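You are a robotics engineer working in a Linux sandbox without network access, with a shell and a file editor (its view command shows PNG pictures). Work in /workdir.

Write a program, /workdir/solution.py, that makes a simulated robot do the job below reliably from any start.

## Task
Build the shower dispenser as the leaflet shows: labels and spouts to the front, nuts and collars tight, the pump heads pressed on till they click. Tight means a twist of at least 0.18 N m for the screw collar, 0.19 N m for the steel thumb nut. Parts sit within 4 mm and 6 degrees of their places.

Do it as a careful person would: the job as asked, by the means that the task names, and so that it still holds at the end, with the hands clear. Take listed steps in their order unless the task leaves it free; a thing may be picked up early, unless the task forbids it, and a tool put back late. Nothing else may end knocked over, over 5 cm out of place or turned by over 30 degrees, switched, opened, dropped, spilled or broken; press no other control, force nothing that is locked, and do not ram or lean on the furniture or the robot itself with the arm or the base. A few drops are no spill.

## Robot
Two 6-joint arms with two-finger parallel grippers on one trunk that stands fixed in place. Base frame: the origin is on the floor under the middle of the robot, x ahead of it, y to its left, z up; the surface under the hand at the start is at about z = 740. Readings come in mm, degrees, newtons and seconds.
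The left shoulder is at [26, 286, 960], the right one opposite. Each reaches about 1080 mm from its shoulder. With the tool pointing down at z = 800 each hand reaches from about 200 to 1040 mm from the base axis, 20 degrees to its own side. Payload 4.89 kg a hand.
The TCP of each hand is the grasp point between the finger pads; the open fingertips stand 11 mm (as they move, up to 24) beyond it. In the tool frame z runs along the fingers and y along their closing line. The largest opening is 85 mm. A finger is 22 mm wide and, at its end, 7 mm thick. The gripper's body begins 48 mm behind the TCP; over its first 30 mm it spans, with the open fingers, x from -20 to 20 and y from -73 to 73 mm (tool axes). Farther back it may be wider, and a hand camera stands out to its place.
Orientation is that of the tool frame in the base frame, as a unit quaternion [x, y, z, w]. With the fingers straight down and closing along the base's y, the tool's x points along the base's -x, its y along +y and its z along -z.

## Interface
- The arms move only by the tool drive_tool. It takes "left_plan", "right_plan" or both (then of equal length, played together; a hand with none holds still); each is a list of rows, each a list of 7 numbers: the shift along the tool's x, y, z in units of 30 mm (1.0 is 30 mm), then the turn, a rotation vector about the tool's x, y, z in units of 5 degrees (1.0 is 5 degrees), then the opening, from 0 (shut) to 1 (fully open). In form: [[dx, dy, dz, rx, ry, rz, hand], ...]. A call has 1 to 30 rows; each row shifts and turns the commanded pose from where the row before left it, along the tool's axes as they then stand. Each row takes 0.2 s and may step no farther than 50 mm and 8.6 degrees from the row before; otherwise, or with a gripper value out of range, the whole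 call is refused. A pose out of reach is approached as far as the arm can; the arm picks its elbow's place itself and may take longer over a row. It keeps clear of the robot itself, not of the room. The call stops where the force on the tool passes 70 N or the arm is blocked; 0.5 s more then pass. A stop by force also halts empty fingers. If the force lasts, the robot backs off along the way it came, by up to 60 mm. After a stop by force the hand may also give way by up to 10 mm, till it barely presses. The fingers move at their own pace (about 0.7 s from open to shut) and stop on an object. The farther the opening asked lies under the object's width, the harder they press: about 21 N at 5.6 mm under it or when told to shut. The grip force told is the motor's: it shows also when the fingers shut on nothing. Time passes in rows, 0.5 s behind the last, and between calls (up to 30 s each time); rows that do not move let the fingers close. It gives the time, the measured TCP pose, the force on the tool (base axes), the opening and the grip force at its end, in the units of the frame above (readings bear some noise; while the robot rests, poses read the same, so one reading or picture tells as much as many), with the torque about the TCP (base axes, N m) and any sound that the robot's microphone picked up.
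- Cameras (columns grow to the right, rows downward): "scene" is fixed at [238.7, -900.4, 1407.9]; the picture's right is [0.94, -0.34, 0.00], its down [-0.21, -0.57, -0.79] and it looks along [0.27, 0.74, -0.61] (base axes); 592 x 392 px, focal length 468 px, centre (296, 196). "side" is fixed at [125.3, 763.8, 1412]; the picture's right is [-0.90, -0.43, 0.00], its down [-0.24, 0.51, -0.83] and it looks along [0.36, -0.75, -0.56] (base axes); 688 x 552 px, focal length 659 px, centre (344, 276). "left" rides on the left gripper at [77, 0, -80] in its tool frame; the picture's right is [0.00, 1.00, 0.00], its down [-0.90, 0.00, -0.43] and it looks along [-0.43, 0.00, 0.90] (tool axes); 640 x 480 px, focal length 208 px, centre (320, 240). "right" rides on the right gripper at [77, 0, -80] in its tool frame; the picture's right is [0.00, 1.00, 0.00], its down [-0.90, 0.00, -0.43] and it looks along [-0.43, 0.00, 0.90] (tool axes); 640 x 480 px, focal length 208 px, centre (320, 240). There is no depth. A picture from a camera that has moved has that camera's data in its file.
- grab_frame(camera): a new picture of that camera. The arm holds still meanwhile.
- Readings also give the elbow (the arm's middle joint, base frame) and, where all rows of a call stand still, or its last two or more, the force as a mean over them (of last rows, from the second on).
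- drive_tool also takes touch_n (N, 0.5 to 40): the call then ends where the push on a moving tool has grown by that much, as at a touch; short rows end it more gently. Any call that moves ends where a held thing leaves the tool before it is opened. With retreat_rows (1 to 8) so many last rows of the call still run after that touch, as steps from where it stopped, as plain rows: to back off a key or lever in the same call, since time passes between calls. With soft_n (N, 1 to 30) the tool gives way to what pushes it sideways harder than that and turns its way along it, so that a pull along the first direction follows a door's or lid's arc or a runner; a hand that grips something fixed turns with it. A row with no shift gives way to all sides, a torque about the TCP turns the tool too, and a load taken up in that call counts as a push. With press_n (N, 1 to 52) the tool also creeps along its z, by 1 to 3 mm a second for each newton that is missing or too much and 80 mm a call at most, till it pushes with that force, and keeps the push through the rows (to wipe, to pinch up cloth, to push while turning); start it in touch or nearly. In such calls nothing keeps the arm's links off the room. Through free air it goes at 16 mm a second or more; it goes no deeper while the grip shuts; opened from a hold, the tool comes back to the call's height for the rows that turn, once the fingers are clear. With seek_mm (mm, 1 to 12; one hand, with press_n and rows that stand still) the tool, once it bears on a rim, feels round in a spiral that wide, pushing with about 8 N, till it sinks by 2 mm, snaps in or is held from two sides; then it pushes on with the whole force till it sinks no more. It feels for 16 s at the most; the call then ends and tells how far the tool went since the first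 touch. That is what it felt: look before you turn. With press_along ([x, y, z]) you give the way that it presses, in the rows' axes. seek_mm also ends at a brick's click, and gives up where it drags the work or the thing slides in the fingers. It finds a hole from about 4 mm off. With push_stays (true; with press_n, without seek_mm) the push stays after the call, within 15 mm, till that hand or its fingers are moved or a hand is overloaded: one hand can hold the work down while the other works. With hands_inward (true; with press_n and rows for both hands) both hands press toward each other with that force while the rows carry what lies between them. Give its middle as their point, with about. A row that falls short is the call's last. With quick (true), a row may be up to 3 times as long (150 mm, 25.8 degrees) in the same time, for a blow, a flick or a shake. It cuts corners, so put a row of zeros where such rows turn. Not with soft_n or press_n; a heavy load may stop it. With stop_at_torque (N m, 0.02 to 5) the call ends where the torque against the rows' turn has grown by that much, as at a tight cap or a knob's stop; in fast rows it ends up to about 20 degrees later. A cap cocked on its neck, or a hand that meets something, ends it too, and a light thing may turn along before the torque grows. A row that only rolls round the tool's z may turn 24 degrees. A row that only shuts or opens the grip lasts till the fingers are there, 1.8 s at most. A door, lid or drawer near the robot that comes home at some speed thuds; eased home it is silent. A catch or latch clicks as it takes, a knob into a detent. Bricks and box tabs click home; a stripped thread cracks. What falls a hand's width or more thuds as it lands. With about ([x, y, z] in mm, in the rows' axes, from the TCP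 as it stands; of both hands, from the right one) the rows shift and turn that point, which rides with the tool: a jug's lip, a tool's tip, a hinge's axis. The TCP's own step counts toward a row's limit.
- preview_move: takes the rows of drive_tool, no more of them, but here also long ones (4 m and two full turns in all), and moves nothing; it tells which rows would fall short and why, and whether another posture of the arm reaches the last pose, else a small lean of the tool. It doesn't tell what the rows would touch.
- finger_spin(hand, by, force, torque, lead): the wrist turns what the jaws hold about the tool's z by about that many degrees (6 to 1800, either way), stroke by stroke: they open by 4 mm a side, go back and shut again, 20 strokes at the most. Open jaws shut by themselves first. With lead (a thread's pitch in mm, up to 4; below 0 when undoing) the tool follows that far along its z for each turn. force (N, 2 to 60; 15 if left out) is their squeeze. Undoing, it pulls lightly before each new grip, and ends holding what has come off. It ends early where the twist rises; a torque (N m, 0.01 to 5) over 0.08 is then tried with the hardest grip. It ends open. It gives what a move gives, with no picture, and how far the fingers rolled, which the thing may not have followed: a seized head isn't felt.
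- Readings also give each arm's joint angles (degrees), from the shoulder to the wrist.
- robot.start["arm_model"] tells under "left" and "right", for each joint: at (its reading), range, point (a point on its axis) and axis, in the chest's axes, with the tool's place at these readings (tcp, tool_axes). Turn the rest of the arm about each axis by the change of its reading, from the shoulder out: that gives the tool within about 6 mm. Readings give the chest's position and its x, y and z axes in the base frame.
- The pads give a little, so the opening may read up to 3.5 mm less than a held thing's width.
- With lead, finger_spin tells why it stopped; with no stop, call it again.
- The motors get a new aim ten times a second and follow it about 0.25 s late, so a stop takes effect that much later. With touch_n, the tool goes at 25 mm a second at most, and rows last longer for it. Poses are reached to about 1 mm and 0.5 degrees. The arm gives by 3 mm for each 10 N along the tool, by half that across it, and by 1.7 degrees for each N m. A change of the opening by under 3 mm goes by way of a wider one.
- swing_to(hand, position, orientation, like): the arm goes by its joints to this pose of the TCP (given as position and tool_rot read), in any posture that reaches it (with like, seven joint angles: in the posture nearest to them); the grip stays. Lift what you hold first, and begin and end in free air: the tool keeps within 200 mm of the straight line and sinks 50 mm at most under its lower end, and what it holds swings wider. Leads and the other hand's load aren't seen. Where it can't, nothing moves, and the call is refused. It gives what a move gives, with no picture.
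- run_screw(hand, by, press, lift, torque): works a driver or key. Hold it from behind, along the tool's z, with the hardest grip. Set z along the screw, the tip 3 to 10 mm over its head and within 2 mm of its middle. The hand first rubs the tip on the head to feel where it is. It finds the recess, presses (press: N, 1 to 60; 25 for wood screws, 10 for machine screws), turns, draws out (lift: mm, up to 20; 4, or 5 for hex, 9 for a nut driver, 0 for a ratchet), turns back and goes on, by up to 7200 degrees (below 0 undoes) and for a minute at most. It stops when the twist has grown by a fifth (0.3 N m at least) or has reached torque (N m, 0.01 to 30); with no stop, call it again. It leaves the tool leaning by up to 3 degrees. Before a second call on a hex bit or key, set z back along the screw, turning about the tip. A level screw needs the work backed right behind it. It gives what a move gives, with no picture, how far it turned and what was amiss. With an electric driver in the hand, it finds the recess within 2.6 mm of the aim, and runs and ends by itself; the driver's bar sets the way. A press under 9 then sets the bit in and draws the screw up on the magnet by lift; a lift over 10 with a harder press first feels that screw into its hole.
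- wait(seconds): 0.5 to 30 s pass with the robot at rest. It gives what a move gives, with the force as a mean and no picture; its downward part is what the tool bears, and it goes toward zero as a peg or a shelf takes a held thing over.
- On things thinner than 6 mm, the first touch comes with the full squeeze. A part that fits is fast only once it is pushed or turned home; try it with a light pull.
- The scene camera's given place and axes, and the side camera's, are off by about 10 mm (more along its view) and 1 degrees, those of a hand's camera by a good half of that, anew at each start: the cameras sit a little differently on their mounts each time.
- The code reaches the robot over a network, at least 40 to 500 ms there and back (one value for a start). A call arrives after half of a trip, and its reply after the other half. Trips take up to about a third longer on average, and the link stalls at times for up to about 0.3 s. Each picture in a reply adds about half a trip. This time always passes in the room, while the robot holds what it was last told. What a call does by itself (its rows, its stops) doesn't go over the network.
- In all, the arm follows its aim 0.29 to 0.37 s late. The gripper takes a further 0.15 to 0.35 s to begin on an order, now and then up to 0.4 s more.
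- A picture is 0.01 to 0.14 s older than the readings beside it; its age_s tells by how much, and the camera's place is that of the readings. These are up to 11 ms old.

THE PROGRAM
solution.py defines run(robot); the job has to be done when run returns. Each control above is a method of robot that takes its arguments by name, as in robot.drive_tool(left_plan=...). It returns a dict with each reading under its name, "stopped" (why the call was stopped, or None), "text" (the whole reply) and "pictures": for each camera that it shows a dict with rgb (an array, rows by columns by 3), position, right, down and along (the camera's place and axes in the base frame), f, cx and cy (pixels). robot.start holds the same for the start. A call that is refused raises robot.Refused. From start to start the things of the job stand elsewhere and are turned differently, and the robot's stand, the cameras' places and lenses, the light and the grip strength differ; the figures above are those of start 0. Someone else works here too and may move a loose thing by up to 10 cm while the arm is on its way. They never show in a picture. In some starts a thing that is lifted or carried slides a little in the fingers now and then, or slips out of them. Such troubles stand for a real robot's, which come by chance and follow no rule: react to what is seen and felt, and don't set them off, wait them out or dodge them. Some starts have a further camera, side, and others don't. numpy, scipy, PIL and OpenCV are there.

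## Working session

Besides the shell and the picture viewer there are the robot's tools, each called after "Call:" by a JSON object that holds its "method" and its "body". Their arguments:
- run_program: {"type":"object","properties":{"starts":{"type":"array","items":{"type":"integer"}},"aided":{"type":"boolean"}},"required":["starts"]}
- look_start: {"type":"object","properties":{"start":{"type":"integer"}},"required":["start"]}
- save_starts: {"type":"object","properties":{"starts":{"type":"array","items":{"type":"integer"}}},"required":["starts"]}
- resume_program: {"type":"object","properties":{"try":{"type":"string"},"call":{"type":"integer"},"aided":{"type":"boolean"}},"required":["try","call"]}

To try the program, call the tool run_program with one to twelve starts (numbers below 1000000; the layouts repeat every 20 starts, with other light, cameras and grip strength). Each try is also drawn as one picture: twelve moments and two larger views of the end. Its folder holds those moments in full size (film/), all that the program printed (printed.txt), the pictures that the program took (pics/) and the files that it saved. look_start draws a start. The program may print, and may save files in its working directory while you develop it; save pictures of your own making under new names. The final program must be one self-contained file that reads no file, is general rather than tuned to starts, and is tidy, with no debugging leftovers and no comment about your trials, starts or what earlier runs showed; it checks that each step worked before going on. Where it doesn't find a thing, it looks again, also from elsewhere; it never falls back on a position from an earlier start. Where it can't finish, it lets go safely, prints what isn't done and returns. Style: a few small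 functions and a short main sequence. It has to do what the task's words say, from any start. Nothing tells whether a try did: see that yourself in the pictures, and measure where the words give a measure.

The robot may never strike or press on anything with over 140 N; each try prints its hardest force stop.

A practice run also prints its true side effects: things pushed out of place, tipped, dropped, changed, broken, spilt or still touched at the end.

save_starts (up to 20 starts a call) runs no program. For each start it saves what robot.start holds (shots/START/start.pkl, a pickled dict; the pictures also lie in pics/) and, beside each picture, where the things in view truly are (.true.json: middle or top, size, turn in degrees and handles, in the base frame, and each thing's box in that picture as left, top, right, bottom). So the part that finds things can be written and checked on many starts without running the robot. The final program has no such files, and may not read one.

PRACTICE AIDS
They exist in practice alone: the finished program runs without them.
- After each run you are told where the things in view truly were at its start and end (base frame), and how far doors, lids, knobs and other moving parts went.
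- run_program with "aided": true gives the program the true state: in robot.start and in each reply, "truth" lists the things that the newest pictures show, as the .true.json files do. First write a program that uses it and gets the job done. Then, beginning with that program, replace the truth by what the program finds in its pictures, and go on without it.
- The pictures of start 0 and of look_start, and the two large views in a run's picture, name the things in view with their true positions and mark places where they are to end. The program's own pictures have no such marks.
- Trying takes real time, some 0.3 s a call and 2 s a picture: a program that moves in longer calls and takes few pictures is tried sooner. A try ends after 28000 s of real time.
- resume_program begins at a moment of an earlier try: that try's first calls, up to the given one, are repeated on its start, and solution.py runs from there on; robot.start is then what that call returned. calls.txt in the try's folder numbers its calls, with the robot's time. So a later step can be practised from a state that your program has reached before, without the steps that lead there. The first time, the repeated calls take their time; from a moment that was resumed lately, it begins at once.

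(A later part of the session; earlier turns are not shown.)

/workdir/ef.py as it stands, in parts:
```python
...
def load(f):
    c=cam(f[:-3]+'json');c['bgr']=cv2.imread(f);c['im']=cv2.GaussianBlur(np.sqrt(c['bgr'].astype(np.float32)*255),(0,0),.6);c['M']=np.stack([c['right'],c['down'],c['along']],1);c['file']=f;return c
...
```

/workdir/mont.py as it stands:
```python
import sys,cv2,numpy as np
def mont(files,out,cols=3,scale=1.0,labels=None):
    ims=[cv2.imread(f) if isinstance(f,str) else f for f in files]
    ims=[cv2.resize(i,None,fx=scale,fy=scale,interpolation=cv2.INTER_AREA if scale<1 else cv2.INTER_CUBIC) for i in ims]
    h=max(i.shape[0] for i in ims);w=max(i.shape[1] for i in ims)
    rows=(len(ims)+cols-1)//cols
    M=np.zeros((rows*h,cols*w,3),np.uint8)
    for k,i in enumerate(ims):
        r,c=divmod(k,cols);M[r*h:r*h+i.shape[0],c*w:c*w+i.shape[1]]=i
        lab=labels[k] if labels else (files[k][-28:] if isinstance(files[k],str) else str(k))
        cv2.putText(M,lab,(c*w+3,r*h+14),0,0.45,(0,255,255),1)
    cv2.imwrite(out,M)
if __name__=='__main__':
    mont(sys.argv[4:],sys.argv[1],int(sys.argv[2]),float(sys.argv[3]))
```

Call:
{"method": "run_program", "body": {"starts": [5,6,7,8,9,10,11,12,13,14,15,16], "aided": true}}

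```text
start 5: the program ran to its end; ended at 97 s after 64 calls; force stops 0; side effects: none; picture: runs/017_start5/film.png
truly, at the start (base frame, mm): dispenser bracket middle [631.0, 147.0, 799.0], turned 90.0 degrees; orange shampoo bottle middle [754.0, 522.0, 796.0], turned -159.0 degrees; pump middle [699.0, -140.0, 809.0], turned -90.0 degrees; cream conditioner bottle middle [737.0, 180.0, 796.0], turned 177.0 degrees; pump middle [699.0, -200.0, 809.0], turned -90.0 degrees; green body wash bottle middle [939.0, 285.0, 796.0], turned -1.0 degrees; pump middle [699.0, -260.0, 809.0], turned -90.0 degrees; lock bar middle [564.0, 100.0, 756.0], turned -90.0 degrees; screw collar middle [552.0, -114.0, 749.0], turned -3.0 degrees; pump head middle [628.0, 349.0, 750.0], turned -96.0 degrees; screw collar middle [633.0, -58.0, 749.0], turned -112.0 degrees; pump head middle [526.0, 295.0, 750.0], turned -58.0 degrees; screw collar middle [552.0, -326.0, 749.0], turned 78.0 degrees; pump head middle [671.0, 487.0, 750.0], turned -112.0 degrees; steel thumb nut middle [743.0, 348.0, 747.0], turned -33.0 degrees; steel thumb nut middle [681.0, 426.0, 747.0], turned -117.0 degrees
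truly, at the end (base frame, mm): dispenser bracket middle [631.0, 147.0, 799.0], turned 90.0 degrees; orange shampoo bottle middle [754.0, 522.0, 796.0], turned -159.0 degrees; pump middle [699.0, -140.0, 809.0], turned -90.0 degrees; cream conditioner bottle middle [737.0, 180.0, 796.0], turned 177.0 degrees; pump middle [699.0, -200.0, 809.0], turned -90.0 degrees; green body wash bottle middle [939.0, 285.0, 796.0], turned -1.0 degrees; pump middle [699.0, -260.0, 809.0], turned -90.0 degrees; lock bar middle [564.0, 100.0, 756.0], turned -90.0 degrees; screw collar middle [552.0, -114.0, 749.0], turned -3.0 degrees; pump head middle [628.0, 349.0, 750.0], turned -96.0 degrees; screw collar middle [633.0, -58.0, 749.0], turned -112.0 degrees; pump head middle [526.0, 295.0, 750.0], turned -58.0 degrees; screw collar middle [552.0, -326.0, 749.0], turned 78.0 degrees; pump head middle [671.0, 487.0, 750.0], turned -112.0 degrees; steel thumb nut middle [743.0, 348.0, 747.0], turned -33.0 degrees; steel thumb nut middle [681.0, 426.0, 747.0], turned -117.0 degrees

start 6: the program ran to its end; ended at 130 s after 64 calls; force stops 0; side effects: none; picture: runs/017_start6/film.png
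truly, at the start (base frame, mm): dispenser bracket middle [718.0, 4.0, 799.0], turned 87.0 degrees; orange shampoo bottle middle [896.0, 173.0, 796.0], turned -110.0 degrees; pump middle [699.0, -340.0, 809.0], turned -90.0 degrees; cream conditioner bottle middle [569.0, 381.0, 796.0], turned 28.0 degrees; pump middle [699.0, -400.0, 809.0], turned -90.0 degrees; green body wash bottle middle [816.0, 311.0, 796.0], turned 2.0 degrees; pump middle [699.0, -460.0, 809.0], turned -90.0 degrees; lock bar middle [564.0, -100.0, 756.0], turned -90.0 degrees; screw collar middle [631.0, -292.0, 749.0], turned 56.0 degrees; pump head middle [531.0, 119.0, 750.0], turned -60.0 degrees; screw collar middle [518.0, -375.0, 749.0], turned -142.0 degrees; pump head middle [655.0, 266.0, 750.0], turned -84.0 degrees; screw collar middle [600.0, -519.0, 749.0], turned -73.0 degrees; pump head middle [578.0, 208.0, 750.0], turned 124.0 degrees; steel thumb nut middle [630.0, 140.0, 747.0], turned 115.0 degrees; steel thumb nut middle [724.0, 235.0, 747.0], turned -121.0 degrees
truly, at the end (base frame, mm): dispenser bracket middle [718.0, 4.0, 799.0], turned 87.0 degrees; orange shampoo bottle middle [896.0, 173.0, 796.0], turned -110.0 degrees; pump middle [699.0, -340.0, 809.0], turned -90.0 degrees; cream conditioner bottle middle [569.0, 381.0, 796.0], turned 28.0 degrees; pump middle [699.0, -400.0, 809.0], turned -90.0 degrees; green body wash bottle middle [816.0, 311.0, 796.0], turned 2.0 degrees; pump middle [699.0, -460.0, 809.0], turned -90.0 degrees; lock bar middle [564.0, -100.0, 756.0], turned -90.0 degrees; screw collar middle [631.0, -292.0, 749.0], turned 56.0 degrees; pump head middle [531.0, 119.0, 750.0], turned -60.0 degrees; screw collar middle [518.0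, -375.0, 749.0], turned -142.0 degrees; pump head middle [655.0, 266.0, 750.0], turned -84.0 degrees; screw collar middle [600.0, -519.0, 749.0], turned -73.0 degrees; pump head middle [578.0, 208.0, 750.0], turned 124.0 degrees; steel thumb nut middle [630.0, 140.0, 747.0], turned 115.0 degrees; steel thumb nut middle [724.0, 235.0, 747.0], turned -121.0 degrees

start 7: the program ran to its end; ended at 94 s after 64 calls; force stops 0; side effects: none; picture: runs/017_start7/film.png
truly, at the start (base frame, mm): dispenser bracket middle [632.0, 12.0, 799.0], turned -94.0 degrees; orange shampoo bottle middle [594.0, 547.0, 796.0], turned -34.0 degrees; pump middle [649.0, -190.0, 809.0], turned -90.0 degrees; cream conditioner bottle middle [665.0, 227.0, 796.0], turned -126.0 degrees; pump middle [649.0, -250.0, 809.0], turned -90.0 degrees; green body wash bottle middle [758.0, 183.0, 796.0], turned 146.0 degrees; pump middle [649.0, -310.0, 809.0], turned -90.0 degrees; lock bar middle [514.0, 50.0, 756.0], turned -90.0 degrees; screw collar middle [491.0, -182.0, 749.0], turned -89.0 degrees; pump head middle [481.0, 244.0, 750.0], turned -90.0 degrees; screw collar middle [544.0, -260.0, 749.0], turned -115.0 degrees; pump head middle [592.0, 319.0, 750.0], turned -69.0 degrees; screw collar middle [464.0, -351.0, 749.0], turned -79.0 degrees; pump head middle [479.0, 357.0, 750.0], turned -85.0 degrees; steel thumb nut middle [666.0, 311.0, 747.0], turned -67.0 degrees; steel thumb nut middle [683.0, 418.0, 747.0], turned -104.0 degrees
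truly, at the end (base frame, mm): dispenser bracket middle [632.0, 12.0, 799.0], turned -94.0 degrees; orange shampoo bottle middle [594.0, 547.0, 796.0], turned -34.0 degrees; pump middle [649.0, -190.0, 809.0], turned -90.0 degrees; cream conditioner bottle middle [665.0, 227.0, 796.0], turned -126.0 degrees; pump middle [649.0, -250.0, 809.0], turned -90.0 degrees; green body wash bottle middle [758.0, 183.0, 796.0], turned 146.0 degrees; pump middle [649.0, -310.0, 809.0], turned -90.0 degrees; lock bar middle [514.0, 50.0, 756.0], turned -90.0 degrees; screw collar middle [491.0, -182.0, 749.0], turned -89.0 degrees; pump head middle [481.0, 244.0, 750.0], turned -90.0 degrees; screw collar middle [544.0, -260.0, 749.0], turned -115.0 degrees; pump head middle [592.0, 319.0, 750.0], turned -69.0 degrees; screw collar middle [464.0, -351.0, 749.0], turned -79.0 degrees; pump head middle [479.0, 357.0, 750.0], turned -85.0 degrees; steel thumb nut middle [666.0, 311.0, 747.0], turned -67.0 degrees; steel thumb nut middle [683.0, 418.0, 747.0], turned -104.0 degrees

start 8: the program ran to its end; ended at 96 s after 64 calls; force stops 0; side effects: none; picture: runs/017_start8/film.png
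truly, at the start (base frame, mm): dispenser bracket middle [678.0, 12.0, 799.0], turned -83.0 degrees; orange shampoo bottle middle [713.0, 289.0, 796.0], turned -9.0 degrees; pump middle [599.0, -190.0, 809.0], turned -90.0 degrees; cream conditioner bottle middle [754.0, 441.0, 796.0], turned -23.0 degrees; pump middle [599.0, -250.0, 809.0], turned -90.0 degrees; green body wash bottle middle [574.0, 75.0, 796.0], turned -3.0 degrees; pump middle [599.0, -310.0, 809.0], turned -90.0 degrees; lock bar middle [465.0, 49.0, 756.0], turned -89.0 degrees; screw collar middle [497.0, -192.0, 749.0], turned -97.0 degrees; pump head middle [502.0, 250.0, 750.0], turned -80.0 degrees; screw collar middle [482.0, -255.0, 749.0], turned 78.0 degrees; pump head middle [470.0, 338.0, 750.0], turned -82.0 degrees; screw collar middle [423.0, -247.0, 749.0], turned 89.0 degrees; pump head middle [582.0, 424.0, 750.0], turned -140.0 degrees; steel thumb nut middle [652.0, 336.0, 747.0], turned -98.0 degrees; steel thumb nut middle [566.0, 260.0, 747.0], turned -62.0 degrees
truly, at the end (base frame, mm): dispenser bracket middle [678.0, 12.0, 799.0], turned -83.0 degrees; orange shampoo bottle middle [713.0, 289.0, 796.0], turned -9.0 degrees; pump middle [599.0, -190.0, 809.0], turned -90.0 degrees; cream conditioner bottle middle [754.0, 441.0, 796.0], turned -23.0 degrees; pump middle [599.0, -250.0, 809.0], turned -90.0 degrees; green body wash bottle middle [574.0, 75.0, 796.0], turned -3.0 degrees; pump middle [599.0, -310.0, 809.0], turned -90.0 degrees; lock bar middle [465.0, 49.0, 756.0], turned -89.0 degrees; screw collar middle [497.0, -192.0, 749.0], turned -97.0 degrees; pump head middle [502.0, 250.0, 750.0], turned -80.0 degrees; screw collar middle [482.0, -255.0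, 749.0], turned 78.0 degrees; pump head middle [470.0, 338.0, 750.0], turned -82.0 degrees; screw collar middle [423.0, -247.0, 749.0], turned 89.0 degrees; pump head middle [582.0, 424.0, 750.0], turned -140.0 degrees; steel thumb nut middle [652.0, 336.0, 747.0], turned -98.0 degrees; steel thumb nut middle [566.0, 260.0, 747.0], turned -62.0 degrees

start 9: the program ran to its end; ended at 122 s after 64 calls; force stops 0; side effects: none; picture: runs/017_start9/film.png
truly, at the start (base frame, mm): dispenser bracket middle [608.0, -40.0, 799.0], turned -87.0 degrees; orange shampoo bottle middle [614.0, 201.0, 796.0], turned 0.0 degrees; pump middle [649.0, -240.0, 809.0], turned -90.0 degrees; cream conditioner bottle middle [732.0, 125.0, 796.0], turned -64.0 degrees; pump middle [649.0, -300.0, 809.0], turned -90.0 degrees; green body wash bottle middle [527.0, 486.0, 796.0], turned -166.0 degrees; pump middle [649.0, -360.0, 809.0], turned -90.0 degrees; lock bar middle [514.0, 0.0, 756.0], turned -90.0 degrees; screw collar middle [449.0, -127.0, 749.0], turned -86.0 degrees; pump head middle [499.0, 199.0, 750.0], turned -109.0 degrees; screw collar middle [551.0, -281.0, 749.0], turned -52.0 degrees; pump head middle [512.0, 257.0, 750.0], turned -66.0 degrees; screw collar middle [481.0, -352.0, 749.0], turned -130.0 degrees; pump head middle [621.0, 431.0, 750.0], turned 116.0 degrees; steel thumb nut middle [651.0, 291.0, 747.0], turned 48.0 degrees; steel thumb nut middle [711.0, 229.0, 747.0], turned -111.0 degrees
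truly, at the end (base frame, mm): dispenser bracket middle [608.0, -40.0, 799.0], turned -87.0 degrees; orange shampoo bottle middle [614.0, 201.0, 796.0], turned 0.0 degrees; pump middle [649.0, -240.0, 809.0], turned -90.0 degrees; cream conditioner bottle middle [732.0, 125.0, 796.0], turned -64.0 degrees; pump middle [649.0, -300.0, 809.0], turned -90.0 degrees; green body wash bottle middle [527.0, 486.0, 796.0], turned -166.0 degrees; pump middle [649.0, -360.0, 809.0], turned -90.0 degrees; lock bar middle [514.0, 0.0, 756.0], turned -90.0 degrees; screw collar middle [449.0, -127.0, 749.0], turned -86.0 degrees; pump head middle [499.0, 199.0, 750.0], turned -109.0 degrees; screw collar middle [551.0, -281.0, 749.0], turned -52.0 degrees; pump head middle [512.0, 257.0, 750.0], turned -66.0 degrees; screw collar middle [481.0, -352.0, 749.0], turned -130.0 degrees; pump head middle [621.0, 431.0, 750.0], turned 116.0 degrees; steel thumb nut middle [651.0, 291.0, 747.0], turned 48.0 degrees; steel thumb nut middle [711.0, 229.0, 747.0], turned -111.0 degrees

start 10: the program ran to its end; ended at 96 s after 64 calls; force stops 0; side effects: none; picture: runs/017_start10/film.png
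truly, at the start (base frame, mm): dispenser bracket middle [687.0, -61.0, 799.0], turned -88.0 degrees; orange shampoo bottle middle [503.0, 539.0, 796.0], turned -87.0 degrees; pump middle [599.0, -140.0, 809.0], turned -90.0 degrees; cream conditioner bottle middle [600.0, 169.0, 796.0], turned 169.0 degrees; pump middle [599.0, -200.0, 809.0], turned -90.0 degrees; green body wash bottle middle [654.0, 567.0, 796.0], turned -74.0 degrees; pump middle [599.0, -260.0, 809.0], turned -90.0 degrees; lock bar middle [464.0, 100.0, 756.0], turned -90.0 degrees; screw collar middle [569.0, -84.0, 749.0], turned -114.0 degrees; pump head middle [487.0, 310.0, 750.0], turned 138.0 degrees; screw collar middle [496.0, -165.0, 749.0], turned -120.0 degrees; pump head middle [581.0, 266.0, 750.0], turned -110.0 degrees; screw collar middle [419.0, -230.0, 749.0], turned -103.0 degrees; pump head middle [463.0, 465.0, 750.0], turned -90.0 degrees; steel thumb nut middle [644.0, 335.0, 747.0], turned -117.0 degrees; steel thumb nut middle [641.0, 410.0, 747.0], turned -76.0 degrees
truly, at the end (base frame, mm): dispenser bracket middle [687.0, -61.0, 799.0], turned -88.0 degrees; orange shampoo bottle middle [503.0, 539.0, 796.0], turned -87.0 degrees; pump middle [599.0, -140.0, 809.0], turned -90.0 degrees; cream conditioner bottle middle [600.0, 169.0, 796.0], turned 169.0 degrees; pump middle [599.0, -200.0, 809.0], turned -90.0 degrees; green body wash bottle middle [654.0, 567.0, 796.0], turned -74.0 degrees; pump middle [599.0, -260.0, 809.0], turned -90.0 degrees; lock bar middle [464.0, 100.0, 756.0], turned -90.0 degrees; screw collar middle [569.0, -84.0, 749.0], turned -114.0 degrees; pump head middle [487.0, 310.0, 750.0], turned 138.0 degrees; screw collar middle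 [496.0, -165.0, 749.0], turned -120.0 degrees; pump head middle [581.0, 266.0, 750.0], turned -110.0 degrees; screw collar middle [419.0, -230.0, 749.0], turned -103.0 degrees; pump head middle [463.0, 465.0, 750.0], turned -90.0 degrees; steel thumb nut middle [644.0, 335.0, 747.0], turned -117.0 degrees; steel thumb nut middle [641.0, 410.0, 747.0], turned -76.0 degrees

start 11: the program ran to its end; ended at 95 s after 64 calls; force stops 0; side effects: none; picture: runs/017_start11/film.png
truly, at the start (base frame, mm): dispenser bracket middle [788.0, 58.0, 799.0], turned 84.0 degrees; orange shampoo bottle middle [719.0, 423.0, 796.0], turned 59.0 degrees; pump middle [749.0, -240.0, 809.0], turned -90.0 degrees; cream conditioner bottle middle [884.0, 355.0, 796.0], turned 138.0 degrees; pump middle [749.0, -300.0, 809.0], turned -90.0 degrees; green body wash bottle middle [768.0, 304.0, 796.0], turned 12.0 degrees; pump middle [749.0, -360.0, 809.0], turned -90.0 degrees; lock bar middle [614.0, 0.0, 756.0], turned -90.0 degrees; screw collar middle [673.0, -112.0, 749.0], turned -81.0 degrees; pump head middle [688.0, 164.0, 750.0], turned 178.0 degrees; screw collar middle [559.0, -282.0, 749.0], turned 149.0 degrees; pump head middle [570.0, 227.0, 750.0], turned -118.0 degrees; screw collar middle [664.0, -308.0, 749.0], turned -51.0 degrees; pump head middle [694.0, 345.0, 750.0], turned -100.0 degrees; steel thumb nut middle [667.0, 287.0, 747.0], turned -92.0 degrees; steel thumb nut middle [794.0, 380.0, 747.0], turned -113.0 degrees
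truly, at the end (base frame, mm): dispenser bracket middle [788.0, 58.0, 799.0], turned 84.0 degrees; orange shampoo bottle middle [719.0, 423.0, 796.0], turned 59.0 degrees; pump middle [749.0, -240.0, 809.0], turned -90.0 degrees; cream conditioner bottle middle [884.0, 355.0, 796.0], turned 138.0 degrees; pump middle [749.0, -300.0, 809.0], turned -90.0 degrees; green body wash bottle middle [768.0, 304.0, 796.0], turned 12.0 degrees; pump middle [749.0, -360.0, 809.0], turned -90.0 degrees; lock bar middle [614.0, 0.0, 756.0], turned -90.0 degrees; screw collar middle [673.0, -112.0, 749.0], turned -81.0 degrees; pump head middle [688.0, 164.0, 750.0], turned 178.0 degrees; screw collar middle [559.0, -282.0, 749.0], turned 149.0 degrees; pump head middle [570.0, 227.0, 750.0], turned -118.0 degrees; screw collar middle [664.0, -308.0, 749.0], turned -51.0 degrees; pump head middle [694.0, 345.0, 750.0], turned -100.0 degrees; steel thumb nut middle [667.0, 287.0, 747.0], turned -92.0 degrees; steel thumb nut middle [794.0, 380.0, 747.0], turned -113.0 degrees

start 12: the program ran to its end; ended at 89 s after 64 calls; force stops 0; side effects: none; picture: runs/017_start12/film.png
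truly, at the start (base frame, mm): dispenser bracket middle [673.0, -37.0, 799.0], turned -60.0 degrees; orange shampoo bottle middle [606.0, 366.0, 796.0], turned -99.0 degrees; pump middle [649.0, -290.0, 809.0], turned -90.0 degrees; cream conditioner bottle middle [768.0, 297.0, 796.0], turned -125.0 degrees; pump middle [649.0, -350.0, 809.0], turned -90.0 degrees; green body wash bottle middle [761.0, 171.0, 796.0], turned -94.0 degrees; pump middle [649.0, -410.0, 809.0], turned -90.0 degrees; lock bar middle [514.0, -50.0, 756.0], turned -90.0 degrees; screw collar middle [480.0, -279.0, 749.0], turned -96.0 degrees; pump head middle [548.0, 169.0, 750.0], turned -97.0 degrees; screw collar middle [461.0, -346.0, 749.0], turned -91.0 degrees; pump head middle [548.0, 275.0, 750.0], turned -123.0 degrees; screw collar middle [582.0, -367.0, 749.0], turned -80.0 degrees; pump head middle [480.0, 246.0, 750.0], turned -95.0 degrees; steel thumb nut middle [633.0, 163.0, 747.0], turned -14.0 degrees; steel thumb nut middle [692.0, 234.0, 747.0], turned -81.0 degrees
truly, at the end (base frame, mm): dispenser bracket middle [673.0, -37.0, 799.0], turned -60.0 degrees; orange shampoo bottle middle [606.0, 366.0, 796.0], turned -99.0 degrees; pump middle [649.0, -290.0, 809.0], turned -90.0 degrees; cream conditioner bottle middle [768.0, 297.0, 796.0], turned -125.0 degrees; pump middle [649.0, -350.0, 809.0], turned -90.0 degrees; green body wash bottle middle [761.0, 171.0, 796.0], turned -94.0 degrees; pump middle [649.0, -410.0, 809.0], turned -90.0 degrees; lock bar middle [514.0, -50.0, 756.0], turned -90.0 degrees; screw collar middle [480.0, -279.0, 749.0], turned -96.0 degrees; pump head middle [548.0, 169.0, 750.0], turned -97.0 degrees; screw collar middle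 [461.0, -346.0, 749.0], turned -91.0 degrees; pump head middle [548.0, 275.0, 750.0], turned -123.0 degrees; screw collar middle [582.0, -367.0, 749.0], turned -80.0 degrees; pump head middle [480.0, 246.0, 750.0], turned -95.0 degrees; steel thumb nut middle [633.0, 163.0, 747.0], turned -14.0 degrees; steel thumb nut middle [692.0, 234.0, 747.0], turned -81.0 degrees

start 13: the program ran to its end; ended at 87 s after 64 calls; force stops 0; side effects: none; picture: runs/017_start13/film.png
truly, at the start (base frame, mm): dispenser bracket middle [510.0, -34.0, 799.0], turned -83.0 degrees; orange shampoo bottle middle [387.0, 419.0, 796.0], turned -13.0 degrees; pump middle [549.0, -290.0, 809.0], turned -90.0 degrees; cream conditioner bottle middle [570.0, 411.0, 796.0], turned 165.0 degrees; pump middle [549.0, -350.0, 809.0], turned -90.0 degrees; green body wash bottle middle [621.0, 147.0, 796.0], turned 83.0 degrees; pump middle [549.0, -410.0, 809.0], turned -90.0 degrees; lock bar middle [414.0, -50.0, 756.0], turned -90.0 degrees; screw collar middle [431.0, -248.0, 749.0], turned -84.0 degrees; pump head middle [517.0, 249.0, 750.0], turned -106.0 degrees; screw collar middle [381.0, -339.0, 749.0], turned -117.0 degrees; pump head middle [378.0, 219.0, 750.0], turned -135.0 degrees; screw collar middle [447.0, -422.0, 749.0], turned -30.0 degrees; pump head middle [435.0, 325.0, 750.0], turned -49.0 degrees; steel thumb nut middle [466.0, 200.0, 747.0], turned 81.0 degrees; steel thumb nut middle [566.0, 324.0, 747.0], turned -116.0 degrees
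truly, at the end (base frame, mm): dispenser bracket middle [510.0, -34.0, 799.0], turned -83.0 degrees; orange shampoo bottle middle [387.0, 419.0, 796.0], turned -13.0 degrees; pump middle [549.0, -290.0, 809.0], turned -90.0 degrees; cream conditioner bottle middle [570.0, 411.0, 796.0], turned 165.0 degrees; pump middle [549.0, -350.0, 809.0], turned -90.0 degrees; green body wash bottle middle [621.0, 147.0, 796.0], turned 83.0 degrees; pump middle [549.0, -410.0, 809.0], turned -90.0 degrees; lock bar middle [414.0, -50.0, 756.0], turned -90.0 degrees; screw collar middle [431.0, -248.0, 749.0], turned -84.0 degrees; pump head middle [517.0, 249.0, 750.0], turned -106.0 degrees; screw collar middle [381.0, -339.0, 749.0], turned -117.0 degrees; pump head middle [378.0, 219.0, 750.0], turned -135.0 degrees; screw collar middle [447.0, -422.0, 749.0], turned -30.0 degrees; pump head middle [435.0, 325.0, 750.0], turned -49.0 degrees; steel thumb nut middle [466.0, 200.0, 747.0], turned 81.0 degrees; steel thumb nut middle [566.0, 324.0, 747.0], turned -116.0 degrees

start 14: the program ran to its end; ended at 98 s after 64 calls; force stops 0; side effects: none; picture: runs/017_start14/film.png
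truly, at the start (base frame, mm): dispenser bracket middle [560.0, 17.0, 799.0], turned -90.0 degrees; orange shampoo bottle middle [586.0, 228.0, 796.0], turned -34.0 degrees; pump middle [549.0, -190.0, 809.0], turned -90.0 degrees; cream conditioner bottle middle [613.0, 491.0, 796.0], turned -13.0 degrees; pump middle [549.0, -250.0, 809.0], turned -90.0 degrees; green body wash bottle middle [665.0, 171.0, 796.0], turned -173.0 degrees; pump middle [549.0, -310.0, 809.0], turned -90.0 degrees; lock bar middle [414.0, 50.0, 756.0], turned -90.0 degrees; screw collar middle [411.0, -158.0, 749.0], turned -81.0 degrees; pump head middle [491.0, 250.0, 750.0], turned -88.0 degrees; screw collar middle [471.0, -261.0, 749.0], turned 137.0 degrees; pump head middle [525.0, 404.0, 750.0], turned -122.0 degrees; screw collar middle [389.0, -213.0, 749.0], turned -73.0 degrees; pump head middle [367.0, 434.0, 750.0], turned 154.0 degrees; steel thumb nut middle [618.0, 310.0, 747.0], turned -62.0 degrees; steel thumb nut middle [483.0, 328.0, 747.0], turned -74.0 degrees
truly, at the end (base frame, mm): dispenser bracket middle [560.0, 17.0, 799.0], turned -90.0 degrees; orange shampoo bottle middle [586.0, 228.0, 796.0], turned -34.0 degrees; pump middle [549.0, -190.0, 809.0], turned -90.0 degrees; cream conditioner bottle middle [613.0, 491.0, 796.0], turned -13.0 degrees; pump middle [549.0, -250.0, 809.0], turned -90.0 degrees; green body wash bottle middle [665.0, 171.0, 796.0], turned -173.0 degrees; pump middle [549.0, -310.0, 809.0], turned -90.0 degrees; lock bar middle [414.0, 50.0, 756.0], turned -90.0 degrees; screw collar middle [411.0, -158.0, 749.0], turned -81.0 degrees; pump head middle [491.0, 250.0, 750.0], turned -88.0 degrees; screw collar middle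 [471.0, -261.0, 749.0], turned 137.0 degrees; pump head middle [525.0, 404.0, 750.0], turned -122.0 degrees; screw collar middle [389.0, -213.0, 749.0], turned -73.0 degrees; pump head middle [367.0, 434.0, 750.0], turned 154.0 degrees; steel thumb nut middle [618.0, 310.0, 747.0], turned -62.0 degrees; steel thumb nut middle [483.0, 328.0, 747.0], turned -74.0 degrees

start 15: the program ran to its end; ended at 102 s after 64 calls; force stops 0; side effects: none; picture: runs/017_start15/film.png
truly, at the start (base frame, mm): dispenser bracket middle [587.0, -43.0, 799.0], turned 96.0 degrees; orange shampoo bottle middle [629.0, 443.0, 796.0], turned -154.0 degrees; pump middle [599.0, -240.0, 809.0], turned -90.0 degrees; cream conditioner bottle middle [838.0, 220.0, 796.0], turned 27.0 degrees; pump middle [599.0, -300.0, 809.0], turned -90.0 degrees; green body wash bottle middle [545.0, 476.0, 796.0], turned -179.0 degrees; pump middle [599.0, -360.0, 809.0], turned -90.0 degrees; lock bar middle [464.0, 0.0, 756.0], turned -90.0 degrees; screw collar middle [403.0, -221.0, 749.0], turned -85.0 degrees; pump head middle [588.0, 211.0, 750.0], turned -60.0 degrees; screw collar middle [473.0, -283.0, 749.0], turned 7.0 degrees; pump head middle [445.0, 279.0, 750.0], turned -77.0 degrees; screw collar middle [424.0, -381.0, 749.0], turned -68.0 degrees; pump head middle [503.0, 421.0, 750.0], turned -93.0 degrees; steel thumb nut middle [518.0, 220.0, 747.0], turned -73.0 degrees; steel thumb nut middle [571.0, 376.0, 747.0], turned -106.0 degrees
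truly, at the end (base frame, mm): dispenser bracket middle [587.0, -43.0, 799.0], turned 96.0 degrees; orange shampoo bottle middle [629.0, 443.0, 796.0], turned -154.0 degrees; pump middle [599.0, -240.0, 809.0], turned -90.0 degrees; cream conditioner bottle middle [838.0, 220.0, 796.0], turned 27.0 degrees; pump middle [599.0, -300.0, 809.0], turned -90.0 degrees; green body wash bottle middle [545.0, 476.0, 796.0], turned -179.0 degrees; pump middle [599.0, -360.0, 809.0], turned -90.0 degrees; lock bar middle [464.0, 0.0, 756.0], turned -90.0 degrees; screw collar middle [403.0, -221.0, 749.0], turned -85.0 degrees; pump head middle [588.0, 211.0, 750.0], turned -60.0 degrees; screw collar middle [473.0, -283.0, 749.0], turned 7.0 degrees; pump head middle [445.0, 279.0, 750.0], turned -77.0 degrees; screw collar middle [424.0, -381.0, 749.0], turned -68.0 degrees; pump head middle [503.0, 421.0, 750.0], turned -93.0 degrees; steel thumb nut middle [518.0, 220.0, 747.0], turned -73.0 degrees; steel thumb nut middle [571.0, 376.0, 747.0], turned -106.0 degrees

start 16: the program ran to its end; ended at 108 s after 64 calls; force stops 0; side effects: none; picture: runs/017_start16/film.png
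truly, at the start (base frame, mm): dispenser bracket middle [681.0, 16.0, 799.0], turned -76.0 degrees; orange shampoo bottle middle [719.0, 336.0, 796.0], turned -136.0 degrees; pump middle [699.0, -190.0, 809.0], turned -90.0 degrees; cream conditioner bottle middle [782.0, 438.0, 796.0], turned -53.0 degrees; pump middle [699.0, -250.0, 809.0], turned -90.0 degrees; green body wash bottle middle [663.0, 483.0, 796.0], turned -37.0 degrees; pump middle [699.0, -310.0, 809.0], turned -90.0 degrees; lock bar middle [564.0, 50.0, 756.0], turned -90.0 degrees; screw collar middle [529.0, -167.0, 749.0], turned -97.0 degrees; pump head middle [571.0, 258.0, 750.0], turned -114.0 degrees; screw collar middle [586.0, -257.0, 749.0], turned -171.0 degrees; pump head middle [529.0, 341.0, 750.0], turned -86.0 degrees; screw collar middle [655.0, -357.0, 749.0], turned -92.0 degrees; pump head middle [561.0, 480.0, 750.0], turned -67.0 degrees; steel thumb nut middle [712.0, 224.0, 747.0], turned -113.0 degrees; steel thumb nut middle [625.0, 384.0, 747.0], turned -104.0 degrees
truly, at the end (base frame, mm): dispenser bracket middle [681.0, 16.0, 799.0], turned -76.0 degrees; orange shampoo bottle middle [719.0, 336.0, 796.0], turned -136.0 degrees; pump middle [699.0, -190.0, 809.0], turned -90.0 degrees; cream conditioner bottle middle [782.0, 438.0, 796.0], turned -53.0 degrees; pump middle [699.0, -250.0, 809.0], turned -90.0 degrees; green body wash bottle middle [663.0, 483.0, 796.0], turned -37.0 degrees; pump middle [699.0, -310.0, 809.0], turned -90.0 degrees; lock bar middle [564.0, 50.0, 756.0], turned -90.0 degrees; screw collar middle [529.0, -167.0, 749.0], turned -97.0 degrees; pump head middle [571.0, 258.0, 750.0], turned -114.0 degrees; screw collar middle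 [586.0, -257.0, 749.0], turned -171.0 degrees; pump head middle [529.0, 341.0, 750.0], turned -86.0 degrees; screw collar middle [655.0, -357.0, 749.0], turned -92.0 degrees; pump head middle [561.0, 480.0, 750.0], turned -67.0 degrees; steel thumb nut middle [712.0, 224.0, 747.0], turned -113.0 degrees; steel thumb nut middle [625.0, 384.0, 747.0], turned -104.0 degrees
```

Call:
{"method": "run_program", "body": {"starts": [17,18,19,20], "aided": true}}

```text
start 17: the program ran to its end; ended at 117 s after 64 calls; force stops 0; side effects: none; picture: runs/018_start17/film.png
truly, at the start (base frame, mm): dispenser bracket middle [656.0, 70.0, 799.0], turned 85.0 degrees; orange shampoo bottle middle [547.0, 223.0, 796.0], turned 174.0 degrees; pump middle [599.0, -190.0, 809.0], turned -90.0 degrees; cream conditioner bottle middle [598.0, 352.0, 796.0], turned 109.0 degrees; pump middle [599.0, -250.0, 809.0], turned -90.0 degrees; green body wash bottle middle [621.0, 509.0, 796.0], turned 46.0 degrees; pump middle [599.0, -310.0, 809.0], turned -90.0 degrees; lock bar middle [464.0, 50.0, 756.0], turned -90.0 degrees; screw collar middle [527.0, -40.0, 749.0], turned -86.0 degrees; pump head middle [445.0, 285.0, 750.0], turned -109.0 degrees; screw collar middle [448.0, -206.0, 749.0], turned -105.0 degrees; pump head middle [477.0, 366.0, 750.0], turned -108.0 degrees; screw collar middle [443.0, -281.0, 749.0], turned -81.0 degrees; pump head middle [448.0, 470.0, 750.0], turned -107.0 degrees; steel thumb nut middle [613.0, 268.0, 747.0], turned -94.0 degrees; steel thumb nut middle [662.0, 392.0, 747.0], turned -72.0 degrees
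truly, at the end (base frame, mm): dispenser bracket middle [656.0, 70.0, 799.0], turned 85.0 degrees; orange shampoo bottle middle [547.0, 223.0, 796.0], turned 174.0 degrees; pump middle [599.0, -190.0, 809.0], turned -90.0 degrees; cream conditioner bottle middle [598.0, 352.0, 796.0], turned 109.0 degrees; pump middle [599.0, -250.0, 809.0], turned -90.0 degrees; green body wash bottle middle [621.0, 509.0, 796.0], turned 46.0 degrees; pump middle [599.0, -310.0, 809.0], turned -90.0 degrees; lock bar middle [464.0, 50.0, 756.0], turned -90.0 degrees; screw collar middle [527.0, -40.0, 749.0], turned -86.0 degrees; pump head middle [445.0, 285.0, 750.0], turned -109.0 degrees; screw collar middle [448.0, -206.0, 749.0], turned -105.0 degrees; pump head middle [477.0, 366.0, 750.0], turned -108.0 degrees; screw collar middle [443.0, -281.0, 749.0], turned -81.0 degrees; pump head middle [448.0, 470.0, 750.0], turned -107.0 degrees; steel thumb nut middle [613.0, 268.0, 747.0], turned -94.0 degrees; steel thumb nut middle [662.0, 392.0, 747.0], turned -72.0 degrees

start 18: the program ran to its end; ended at 124 s after 64 calls; force stops 0; side effects: none; picture: runs/018_start18/film.png
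truly, at the start (base frame, mm): dispenser bracket middle [526.0, 54.0, 799.0], turned 88.0 degrees; orange shampoo bottle middle [401.0, 516.0, 796.0], turned 12.0 degrees; pump middle [549.0, -190.0, 809.0], turned -90.0 degrees; cream conditioner bottle middle [530.0, 505.0, 796.0], turned 60.0 degrees; pump middle [549.0, -250.0, 809.0], turned -90.0 degrees; green body wash bottle middle [674.0, 151.0, 796.0], turned -170.0 degrees; pump middle [549.0, -310.0, 809.0], turned -90.0 degrees; lock bar middle [414.0, 50.0, 756.0], turned -90.0 degrees; screw collar middle [368.0, -172.0, 749.0], turned -98.0 degrees; pump head middle [458.0, 273.0, 750.0], turned -87.0 degrees; screw collar middle [371.0, -252.0, 749.0], turned 98.0 degrees; pump head middle [376.0, 249.0, 750.0], turned -100.0 degrees; screw collar middle [371.0, -317.0, 749.0], turned -73.0 degrees; pump head middle [437.0, 399.0, 750.0], turned -98.0 degrees; steel thumb nut middle [494.0, 345.0, 747.0], turned -108.0 degrees; steel thumb nut middle [524.0, 406.0, 747.0], turned -87.0 degrees
truly, at the end (base frame, mm): dispenser bracket middle [526.0, 54.0, 799.0], turned 88.0 degrees; orange shampoo bottle middle [401.0, 516.0, 796.0], turned 12.0 degrees; pump middle [549.0, -190.0, 809.0], turned -90.0 degrees; cream conditioner bottle middle [530.0, 505.0, 796.0], turned 60.0 degrees; pump middle [549.0, -250.0, 809.0], turned -90.0 degrees; green body wash bottle middle [674.0, 151.0, 796.0], turned -170.0 degrees; pump middle [549.0, -310.0, 809.0], turned -90.0 degrees; lock bar middle [414.0, 50.0, 756.0], turned -90.0 degrees; screw collar middle [368.0, -172.0, 749.0], turned -98.0 degrees; pump head middle [458.0, 273.0, 750.0], turned -87.0 degrees; screw collar middle [371.0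, -252.0, 749.0], turned 98.0 degrees; pump head middle [376.0, 249.0, 750.0], turned -100.0 degrees; screw collar middle [371.0, -317.0, 749.0], turned -73.0 degrees; pump head middle [437.0, 399.0, 750.0], turned -98.0 degrees; steel thumb nut middle [494.0, 345.0, 747.0], turned -108.0 degrees; steel thumb nut middle [524.0, 406.0, 747.0], turned -87.0 degrees

start 19: the program ran to its end; ended at 108 s after 64 calls; force stops 0; side effects: none; picture: runs/018_start19/film.png
truly, at the start (base frame, mm): dispenser bracket middle [631.0, -35.0, 799.0], turned -91.0 degrees; orange shampoo bottle middle [742.0, 152.0, 796.0], turned 20.0 degrees; pump middle [649.0, -240.0, 809.0], turned -90.0 degrees; cream conditioner bottle middle [834.0, 354.0, 796.0], turned -37.0 degrees; pump middle [649.0, -300.0, 809.0], turned -90.0 degrees; green body wash bottle middle [747.0, 278.0, 796.0], turned -59.0 degrees; pump middle [649.0, -360.0, 809.0], turned -90.0 degrees; lock bar middle [514.0, 0.0, 756.0], turned -90.0 degrees; screw collar middle [470.0, -223.0, 749.0], turned -120.0 degrees; pump head middle [536.0, 227.0, 750.0], turned -87.0 degrees; screw collar middle [460.0, -303.0, 749.0], turned -85.0 degrees; pump head middle [638.0, 246.0, 750.0], turned -137.0 degrees; screw collar middle [584.0, -331.0, 749.0], turned -79.0 degrees; pump head middle [547.0, 430.0, 750.0], turned -99.0 degrees; steel thumb nut middle [631.0, 163.0, 747.0], turned -78.0 degrees; steel thumb nut middle [636.0, 323.0, 747.0], turned -76.0 degrees
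truly, at the end (base frame, mm): dispenser bracket middle [631.0, -35.0, 799.0], turned -91.0 degrees; orange shampoo bottle middle [742.0, 152.0, 796.0], turned 20.0 degrees; pump middle [649.0, -240.0, 809.0], turned -90.0 degrees; cream conditioner bottle middle [834.0, 354.0, 796.0], turned -37.0 degrees; green body wash bottle middle [747.0, 278.0, 796.0], turned -59.0 degrees; pump middle [649.0, -360.0, 809.0], turned -90.0 degrees; lock bar middle [514.0, 0.0, 756.0], turned -90.0 degrees; screw collar middle [470.0, -223.0, 749.0], turned -120.0 degrees; pump head middle [536.0, 227.0, 750.0], turned -87.0 degrees; screw collar middle [460.0, -303.0, 749.0], turned -85.0 degrees; pump head middle [638.0, 246.0, 750.0], turned -137.0 degrees; screw collar middle [584.0, -331.0, 749.0], turned -79.0 degrees; pump head middle [547.0, 430.0, 750.0], turned -99.0 degrees; steel thumb nut middle [631.0, 163.0, 747.0], turned -78.0 degrees; steel thumb nut middle [636.0, 323.0, 747.0], turned -76.0 degrees; leaflet middle [925.0, 25.0, 873.0], turned -96.0 degrees

start 20: the program ran to its end; ended at 89 s after 64 calls; force stops 0; side effects: none; picture: runs/018_start20/film.png
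truly, at the start (base frame, mm): dispenser bracket middle [574.0, -75.0, 799.0], turned -100.0 degrees; orange shampoo bottle middle [486.0, 412.0, 796.0], turned -27.0 degrees; pump middle [599.0, -340.0, 809.0], turned -90.0 degrees; cream conditioner bottle middle [714.0, 253.0, 796.0], turned 126.0 degrees; pump middle [599.0, -400.0, 809.0], turned -90.0 degrees; green body wash bottle middle [837.0, 77.0, 796.0], turned 8.0 degrees; pump middle [599.0, -460.0, 809.0], turned -90.0 degrees; lock bar middle [464.0, -100.0, 756.0], turned -90.0 degrees; screw collar middle [422.0, -319.0, 749.0], turned -62.0 degrees; pump head middle [427.0, 135.0, 750.0], turned -89.0 degrees; screw collar middle [544.0, -436.0, 749.0], turned -85.0 degrees; pump head middle [476.0, 184.0, 750.0], turned -110.0 degrees; screw collar middle [457.0, -501.0, 749.0], turned -122.0 degrees; pump head middle [496.0, 255.0, 750.0], turned -75.0 degrees; steel thumb nut middle [524.0, 130.0, 747.0], turned -73.0 degrees; steel thumb nut middle [557.0, 234.0, 747.0], turned 7.0 degrees
truly, at the end (base frame, mm): dispenser bracket middle [574.0, -75.0, 799.0], turned -100.0 degrees; orange shampoo bottle middle [486.0, 412.0, 796.0], turned -27.0 degrees; pump middle [599.0, -340.0, 809.0], turned -90.0 degrees; cream conditioner bottle middle [714.0, 253.0, 796.0], turned 126.0 degrees; pump middle [599.0, -400.0, 809.0], turned -90.0 degrees; green body wash bottle middle [837.0, 77.0, 796.0], turned 8.0 degrees; pump middle [599.0, -460.0, 809.0], turned -90.0 degrees; lock bar middle [464.0, -100.0, 756.0], turned -90.0 degrees; screw collar middle [422.0, -319.0, 749.0], turned -62.0 degrees; pump head middle [427.0, 135.0, 750.0], turned -89.0 degrees; screw collar middle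 [544.0, -436.0, 749.0], turned -85.0 degrees; pump head middle [476.0, 184.0, 750.0], turned -110.0 degrees; screw collar middle [457.0, -501.0, 749.0], turned -122.0 degrees; pump head middle [496.0, 255.0, 750.0], turned -75.0 degrees; steel thumb nut middle [524.0, 130.0, 747.0], turned -73.0 degrees; steel thumb nut middle [557.0, 234.0, 747.0], turned 7.0 degrees
```

```bash
cd /workdir; cat > data.py <<'EOF'
import glob,pickle,json,cv2,numpy as np
from scipy.spatial.transform import Rotation as Rot
def pic(f):
    c=json.load(open(f[:-3]+'json'));c={k:(np.array(v) if isinstance(v,list) else v) for k,v in c.items()};c['rgb']=cv2.imread(f)[...,::-1].copy();c['file']=f;return c
def survey(s):
    d=[g for g in glob.glob(f'runs/01[678]_start{s}')][0]
    log,T=pickle.load(open(d+'/log.pkl','rb'))
    fs=[f for f in sorted(glob.glob(d+'/pics/*.png')) if not f.split('/')[-1].startswith('000')]
    assert len(fs)==len(log)
    V=[dict(arm=l[0],tag=l[1],p=np.array(l[2]),yaw=l[3],w=l[4],pic=pic(f)) for l,f in zip(log,fs)]
    U={}
    for t in T:
        if not any(u['name']==t['name'] and np.linalg.norm(np.subtract(u['centre'],t['centre']))<5 for u in U.values()): U[len(U)]=t
    return V,list(U.values())
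EOF
python3 - <<'EOF'
from data import *
from mont import mont
for s in range(1,21):
    V,T=survey(s);b=[t for t in T if 'bracket' in t['name']][0]
    print(s,[(t['centre'],t['size'],t['yaw'],t['tilt'],t['foot_top_z']) for t in T if t['name']=='leaflet'],b['centre'][:2],b['yaw'],round(V[0]['pic']['f']),round(V[-1]['pic']['f']),set(t['name'] for t in T if not any(k in t['name'] for k in('bottle','pump','collar','nut','bar','bracket','leaflet'))))
V,T=survey(5)
print([v['tag'] for v in V]);print({k:v for k,v in V[0]['pic'].items() if k!='rgb'})
mont([v['pic']['rgb'][...,::-1] for v in V[:8]+V[12:20]],'v/a.png',4,.75)
EOF
```

```text
1 [] [623.0, 47.0] 104.0 208 208 set()
2 [] [616.0, -61.0] -102.0 208 208 set()
3 [] [620.0, -44.0] -83.0 208 208 set()
4 [] [639.0, -144.0] 81.0 208 208 set()
5 [] [631.0, 147.0] 90.0 208 208 set()
6 [] [718.0, 4.0] 87.0 208 208 set()
7 [] [632.0, 12.0] -94.0 208 208 set()
8 [] [678.0, 12.0] -83.0 208 208 set()
9 [] [608.0, -40.0] -87.0 208 208 set()
10 [] [687.0, -61.0] -88.0 208 208 set()
11 [] [788.0, 58.0] 84.0 208 208 set()
12 [] [673.0, -37.0] -60.0 208 208 set()
13 [] [510.0, -34.0] -83.0 208 208 set()
14 [] [560.0, 17.0] -90.0 208 208 set()
15 [] [587.0, -43.0] 96.0 208 208 set()
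16 [] [681.0, 16.0] -76.0 208 208 set()
17 [] [656.0, 70.0] 85.0 208 208 set()
18 [] [526.0, 54.0] 88.0 208 208 set()
19 [] [631.0, -35.0] -91.0 208 208 set()
20 [] [574.0, -75.0] -100.0 208 208 set()
['survey', 'survey', 'survey', 'survey', 'bar', 'bar', 'bar', 'bar', 'collar', 'collar', 'collar', 'pump', 'survey', 'survey', 'survey', 'survey', 'bar', 'bar', 'bar', 'bar', 'bracket', 'steel thumb nut', 'steel thumb nut', 'pump head', 'orange shampoo bottle', 'cream conditioner bottle', 'green body wash bottle']
{'position': array([ 422.9, -424.2, 1138.3]), 'right': array([6.0e-04, 1.0e+00, 1.2e-03]), 'down': array([ 0.9028, -0.001 ,  0.4301]), 'along': array([ 4.301e-01,  8.000e-04, -9.028e-01]), 'f': 208.3, 'cx': 320.0, 'cy': 240.0, 'age_s': 0.042, 'file': 'runs/017_start5/pics/006_right.png'}
```

View /workdir/v/a.png

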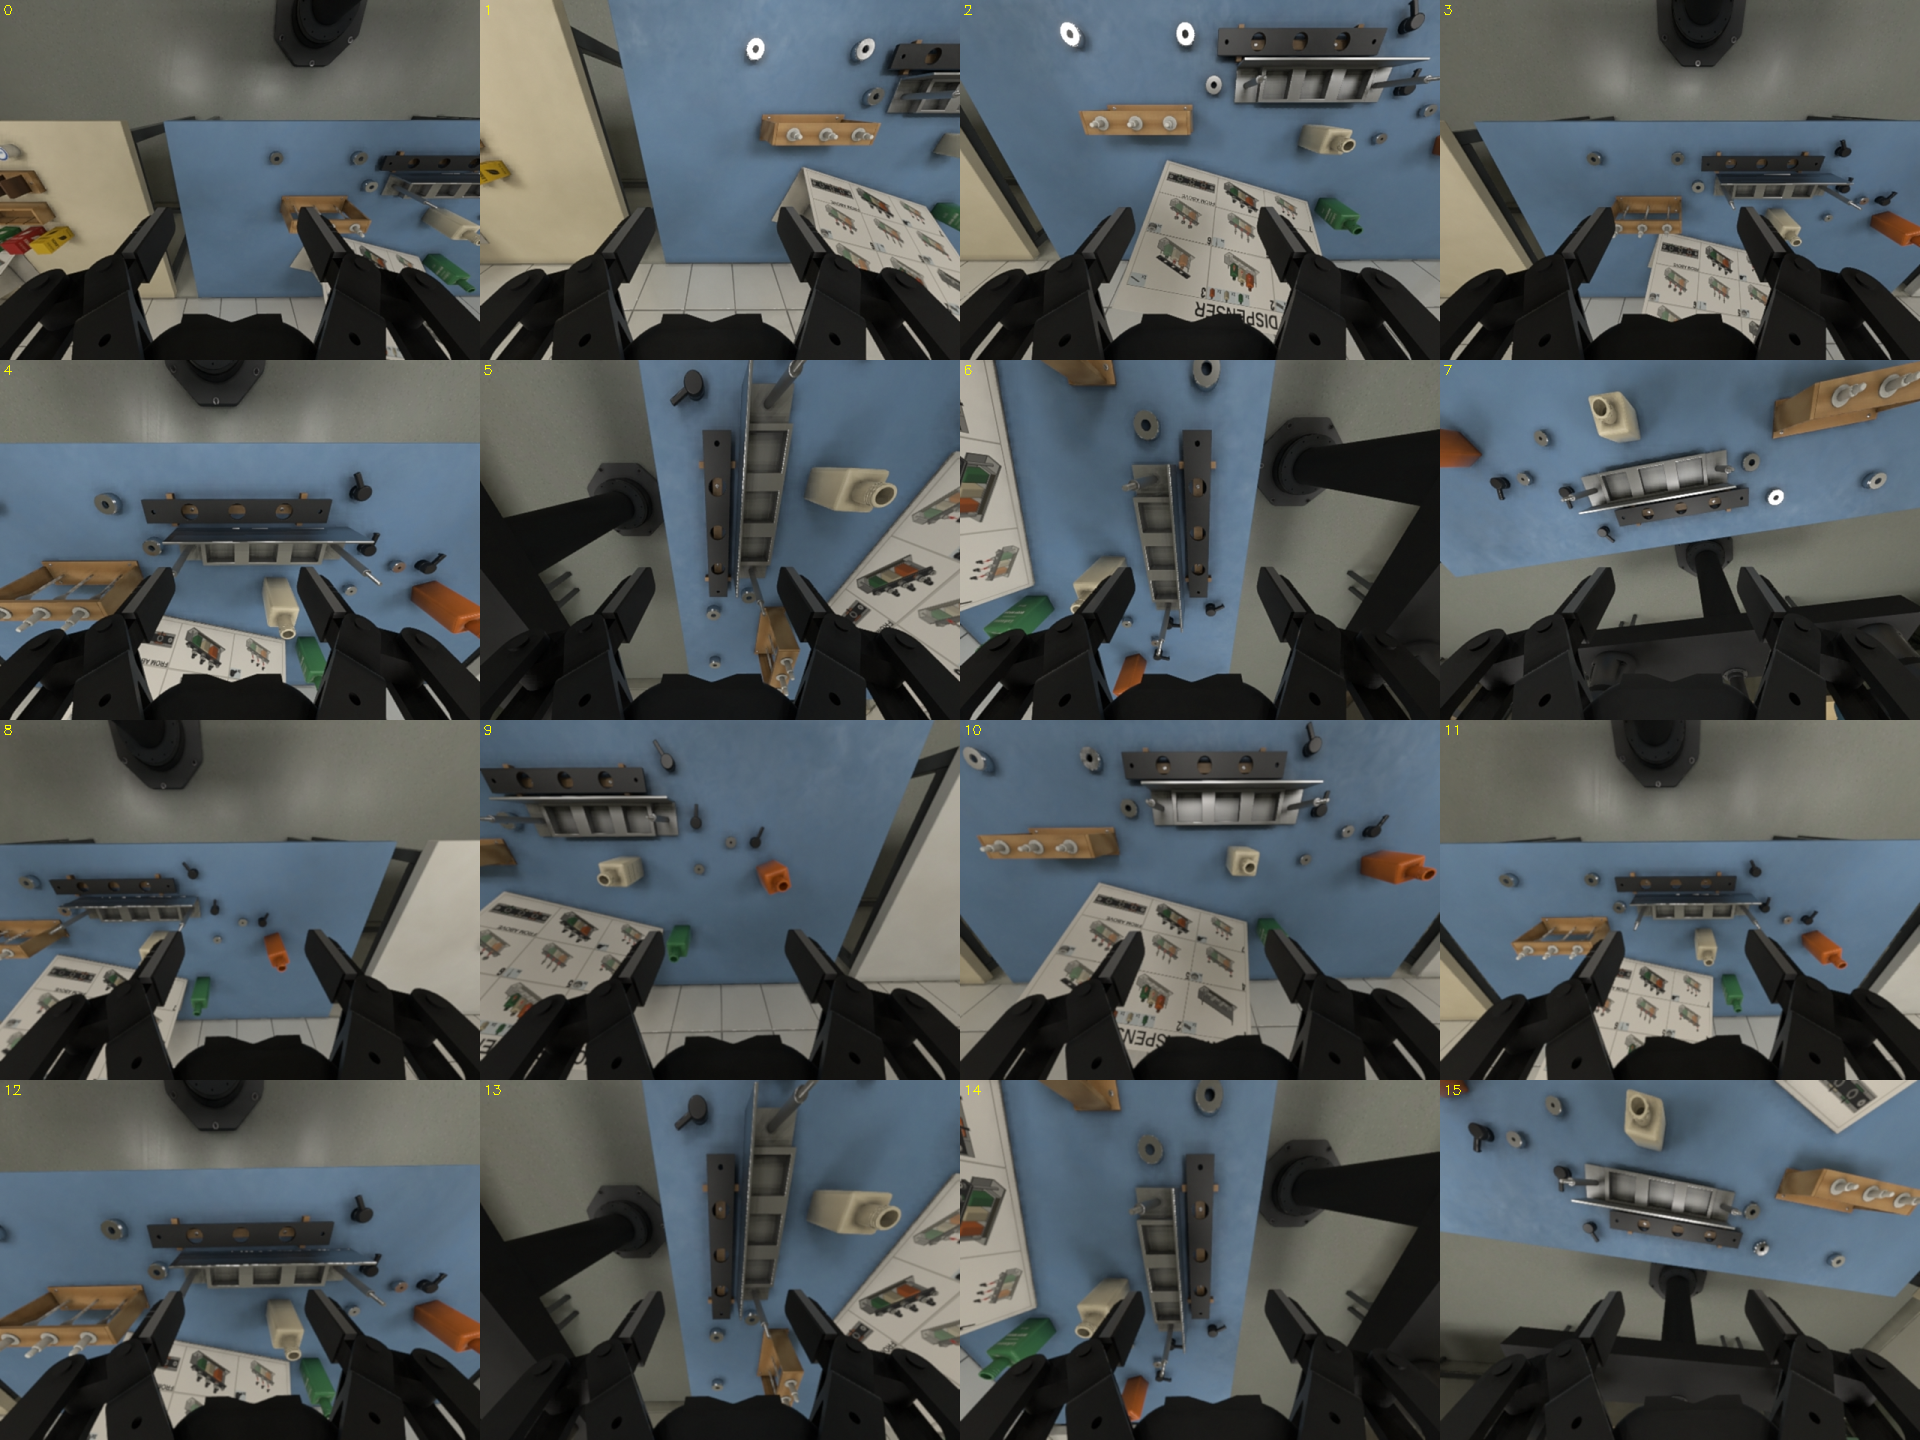

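```bash
cd /workdir; python3 - <<'EOF'
from data import *
from mont import mont
ims=[]
for s in range(1,21):
    V,T=survey(s);ims.append(V[14]['pic']['rgb'][...,::-1])
mont(ims,'v/a.png',5,.62)
EOF
```

```text
(no output)
```

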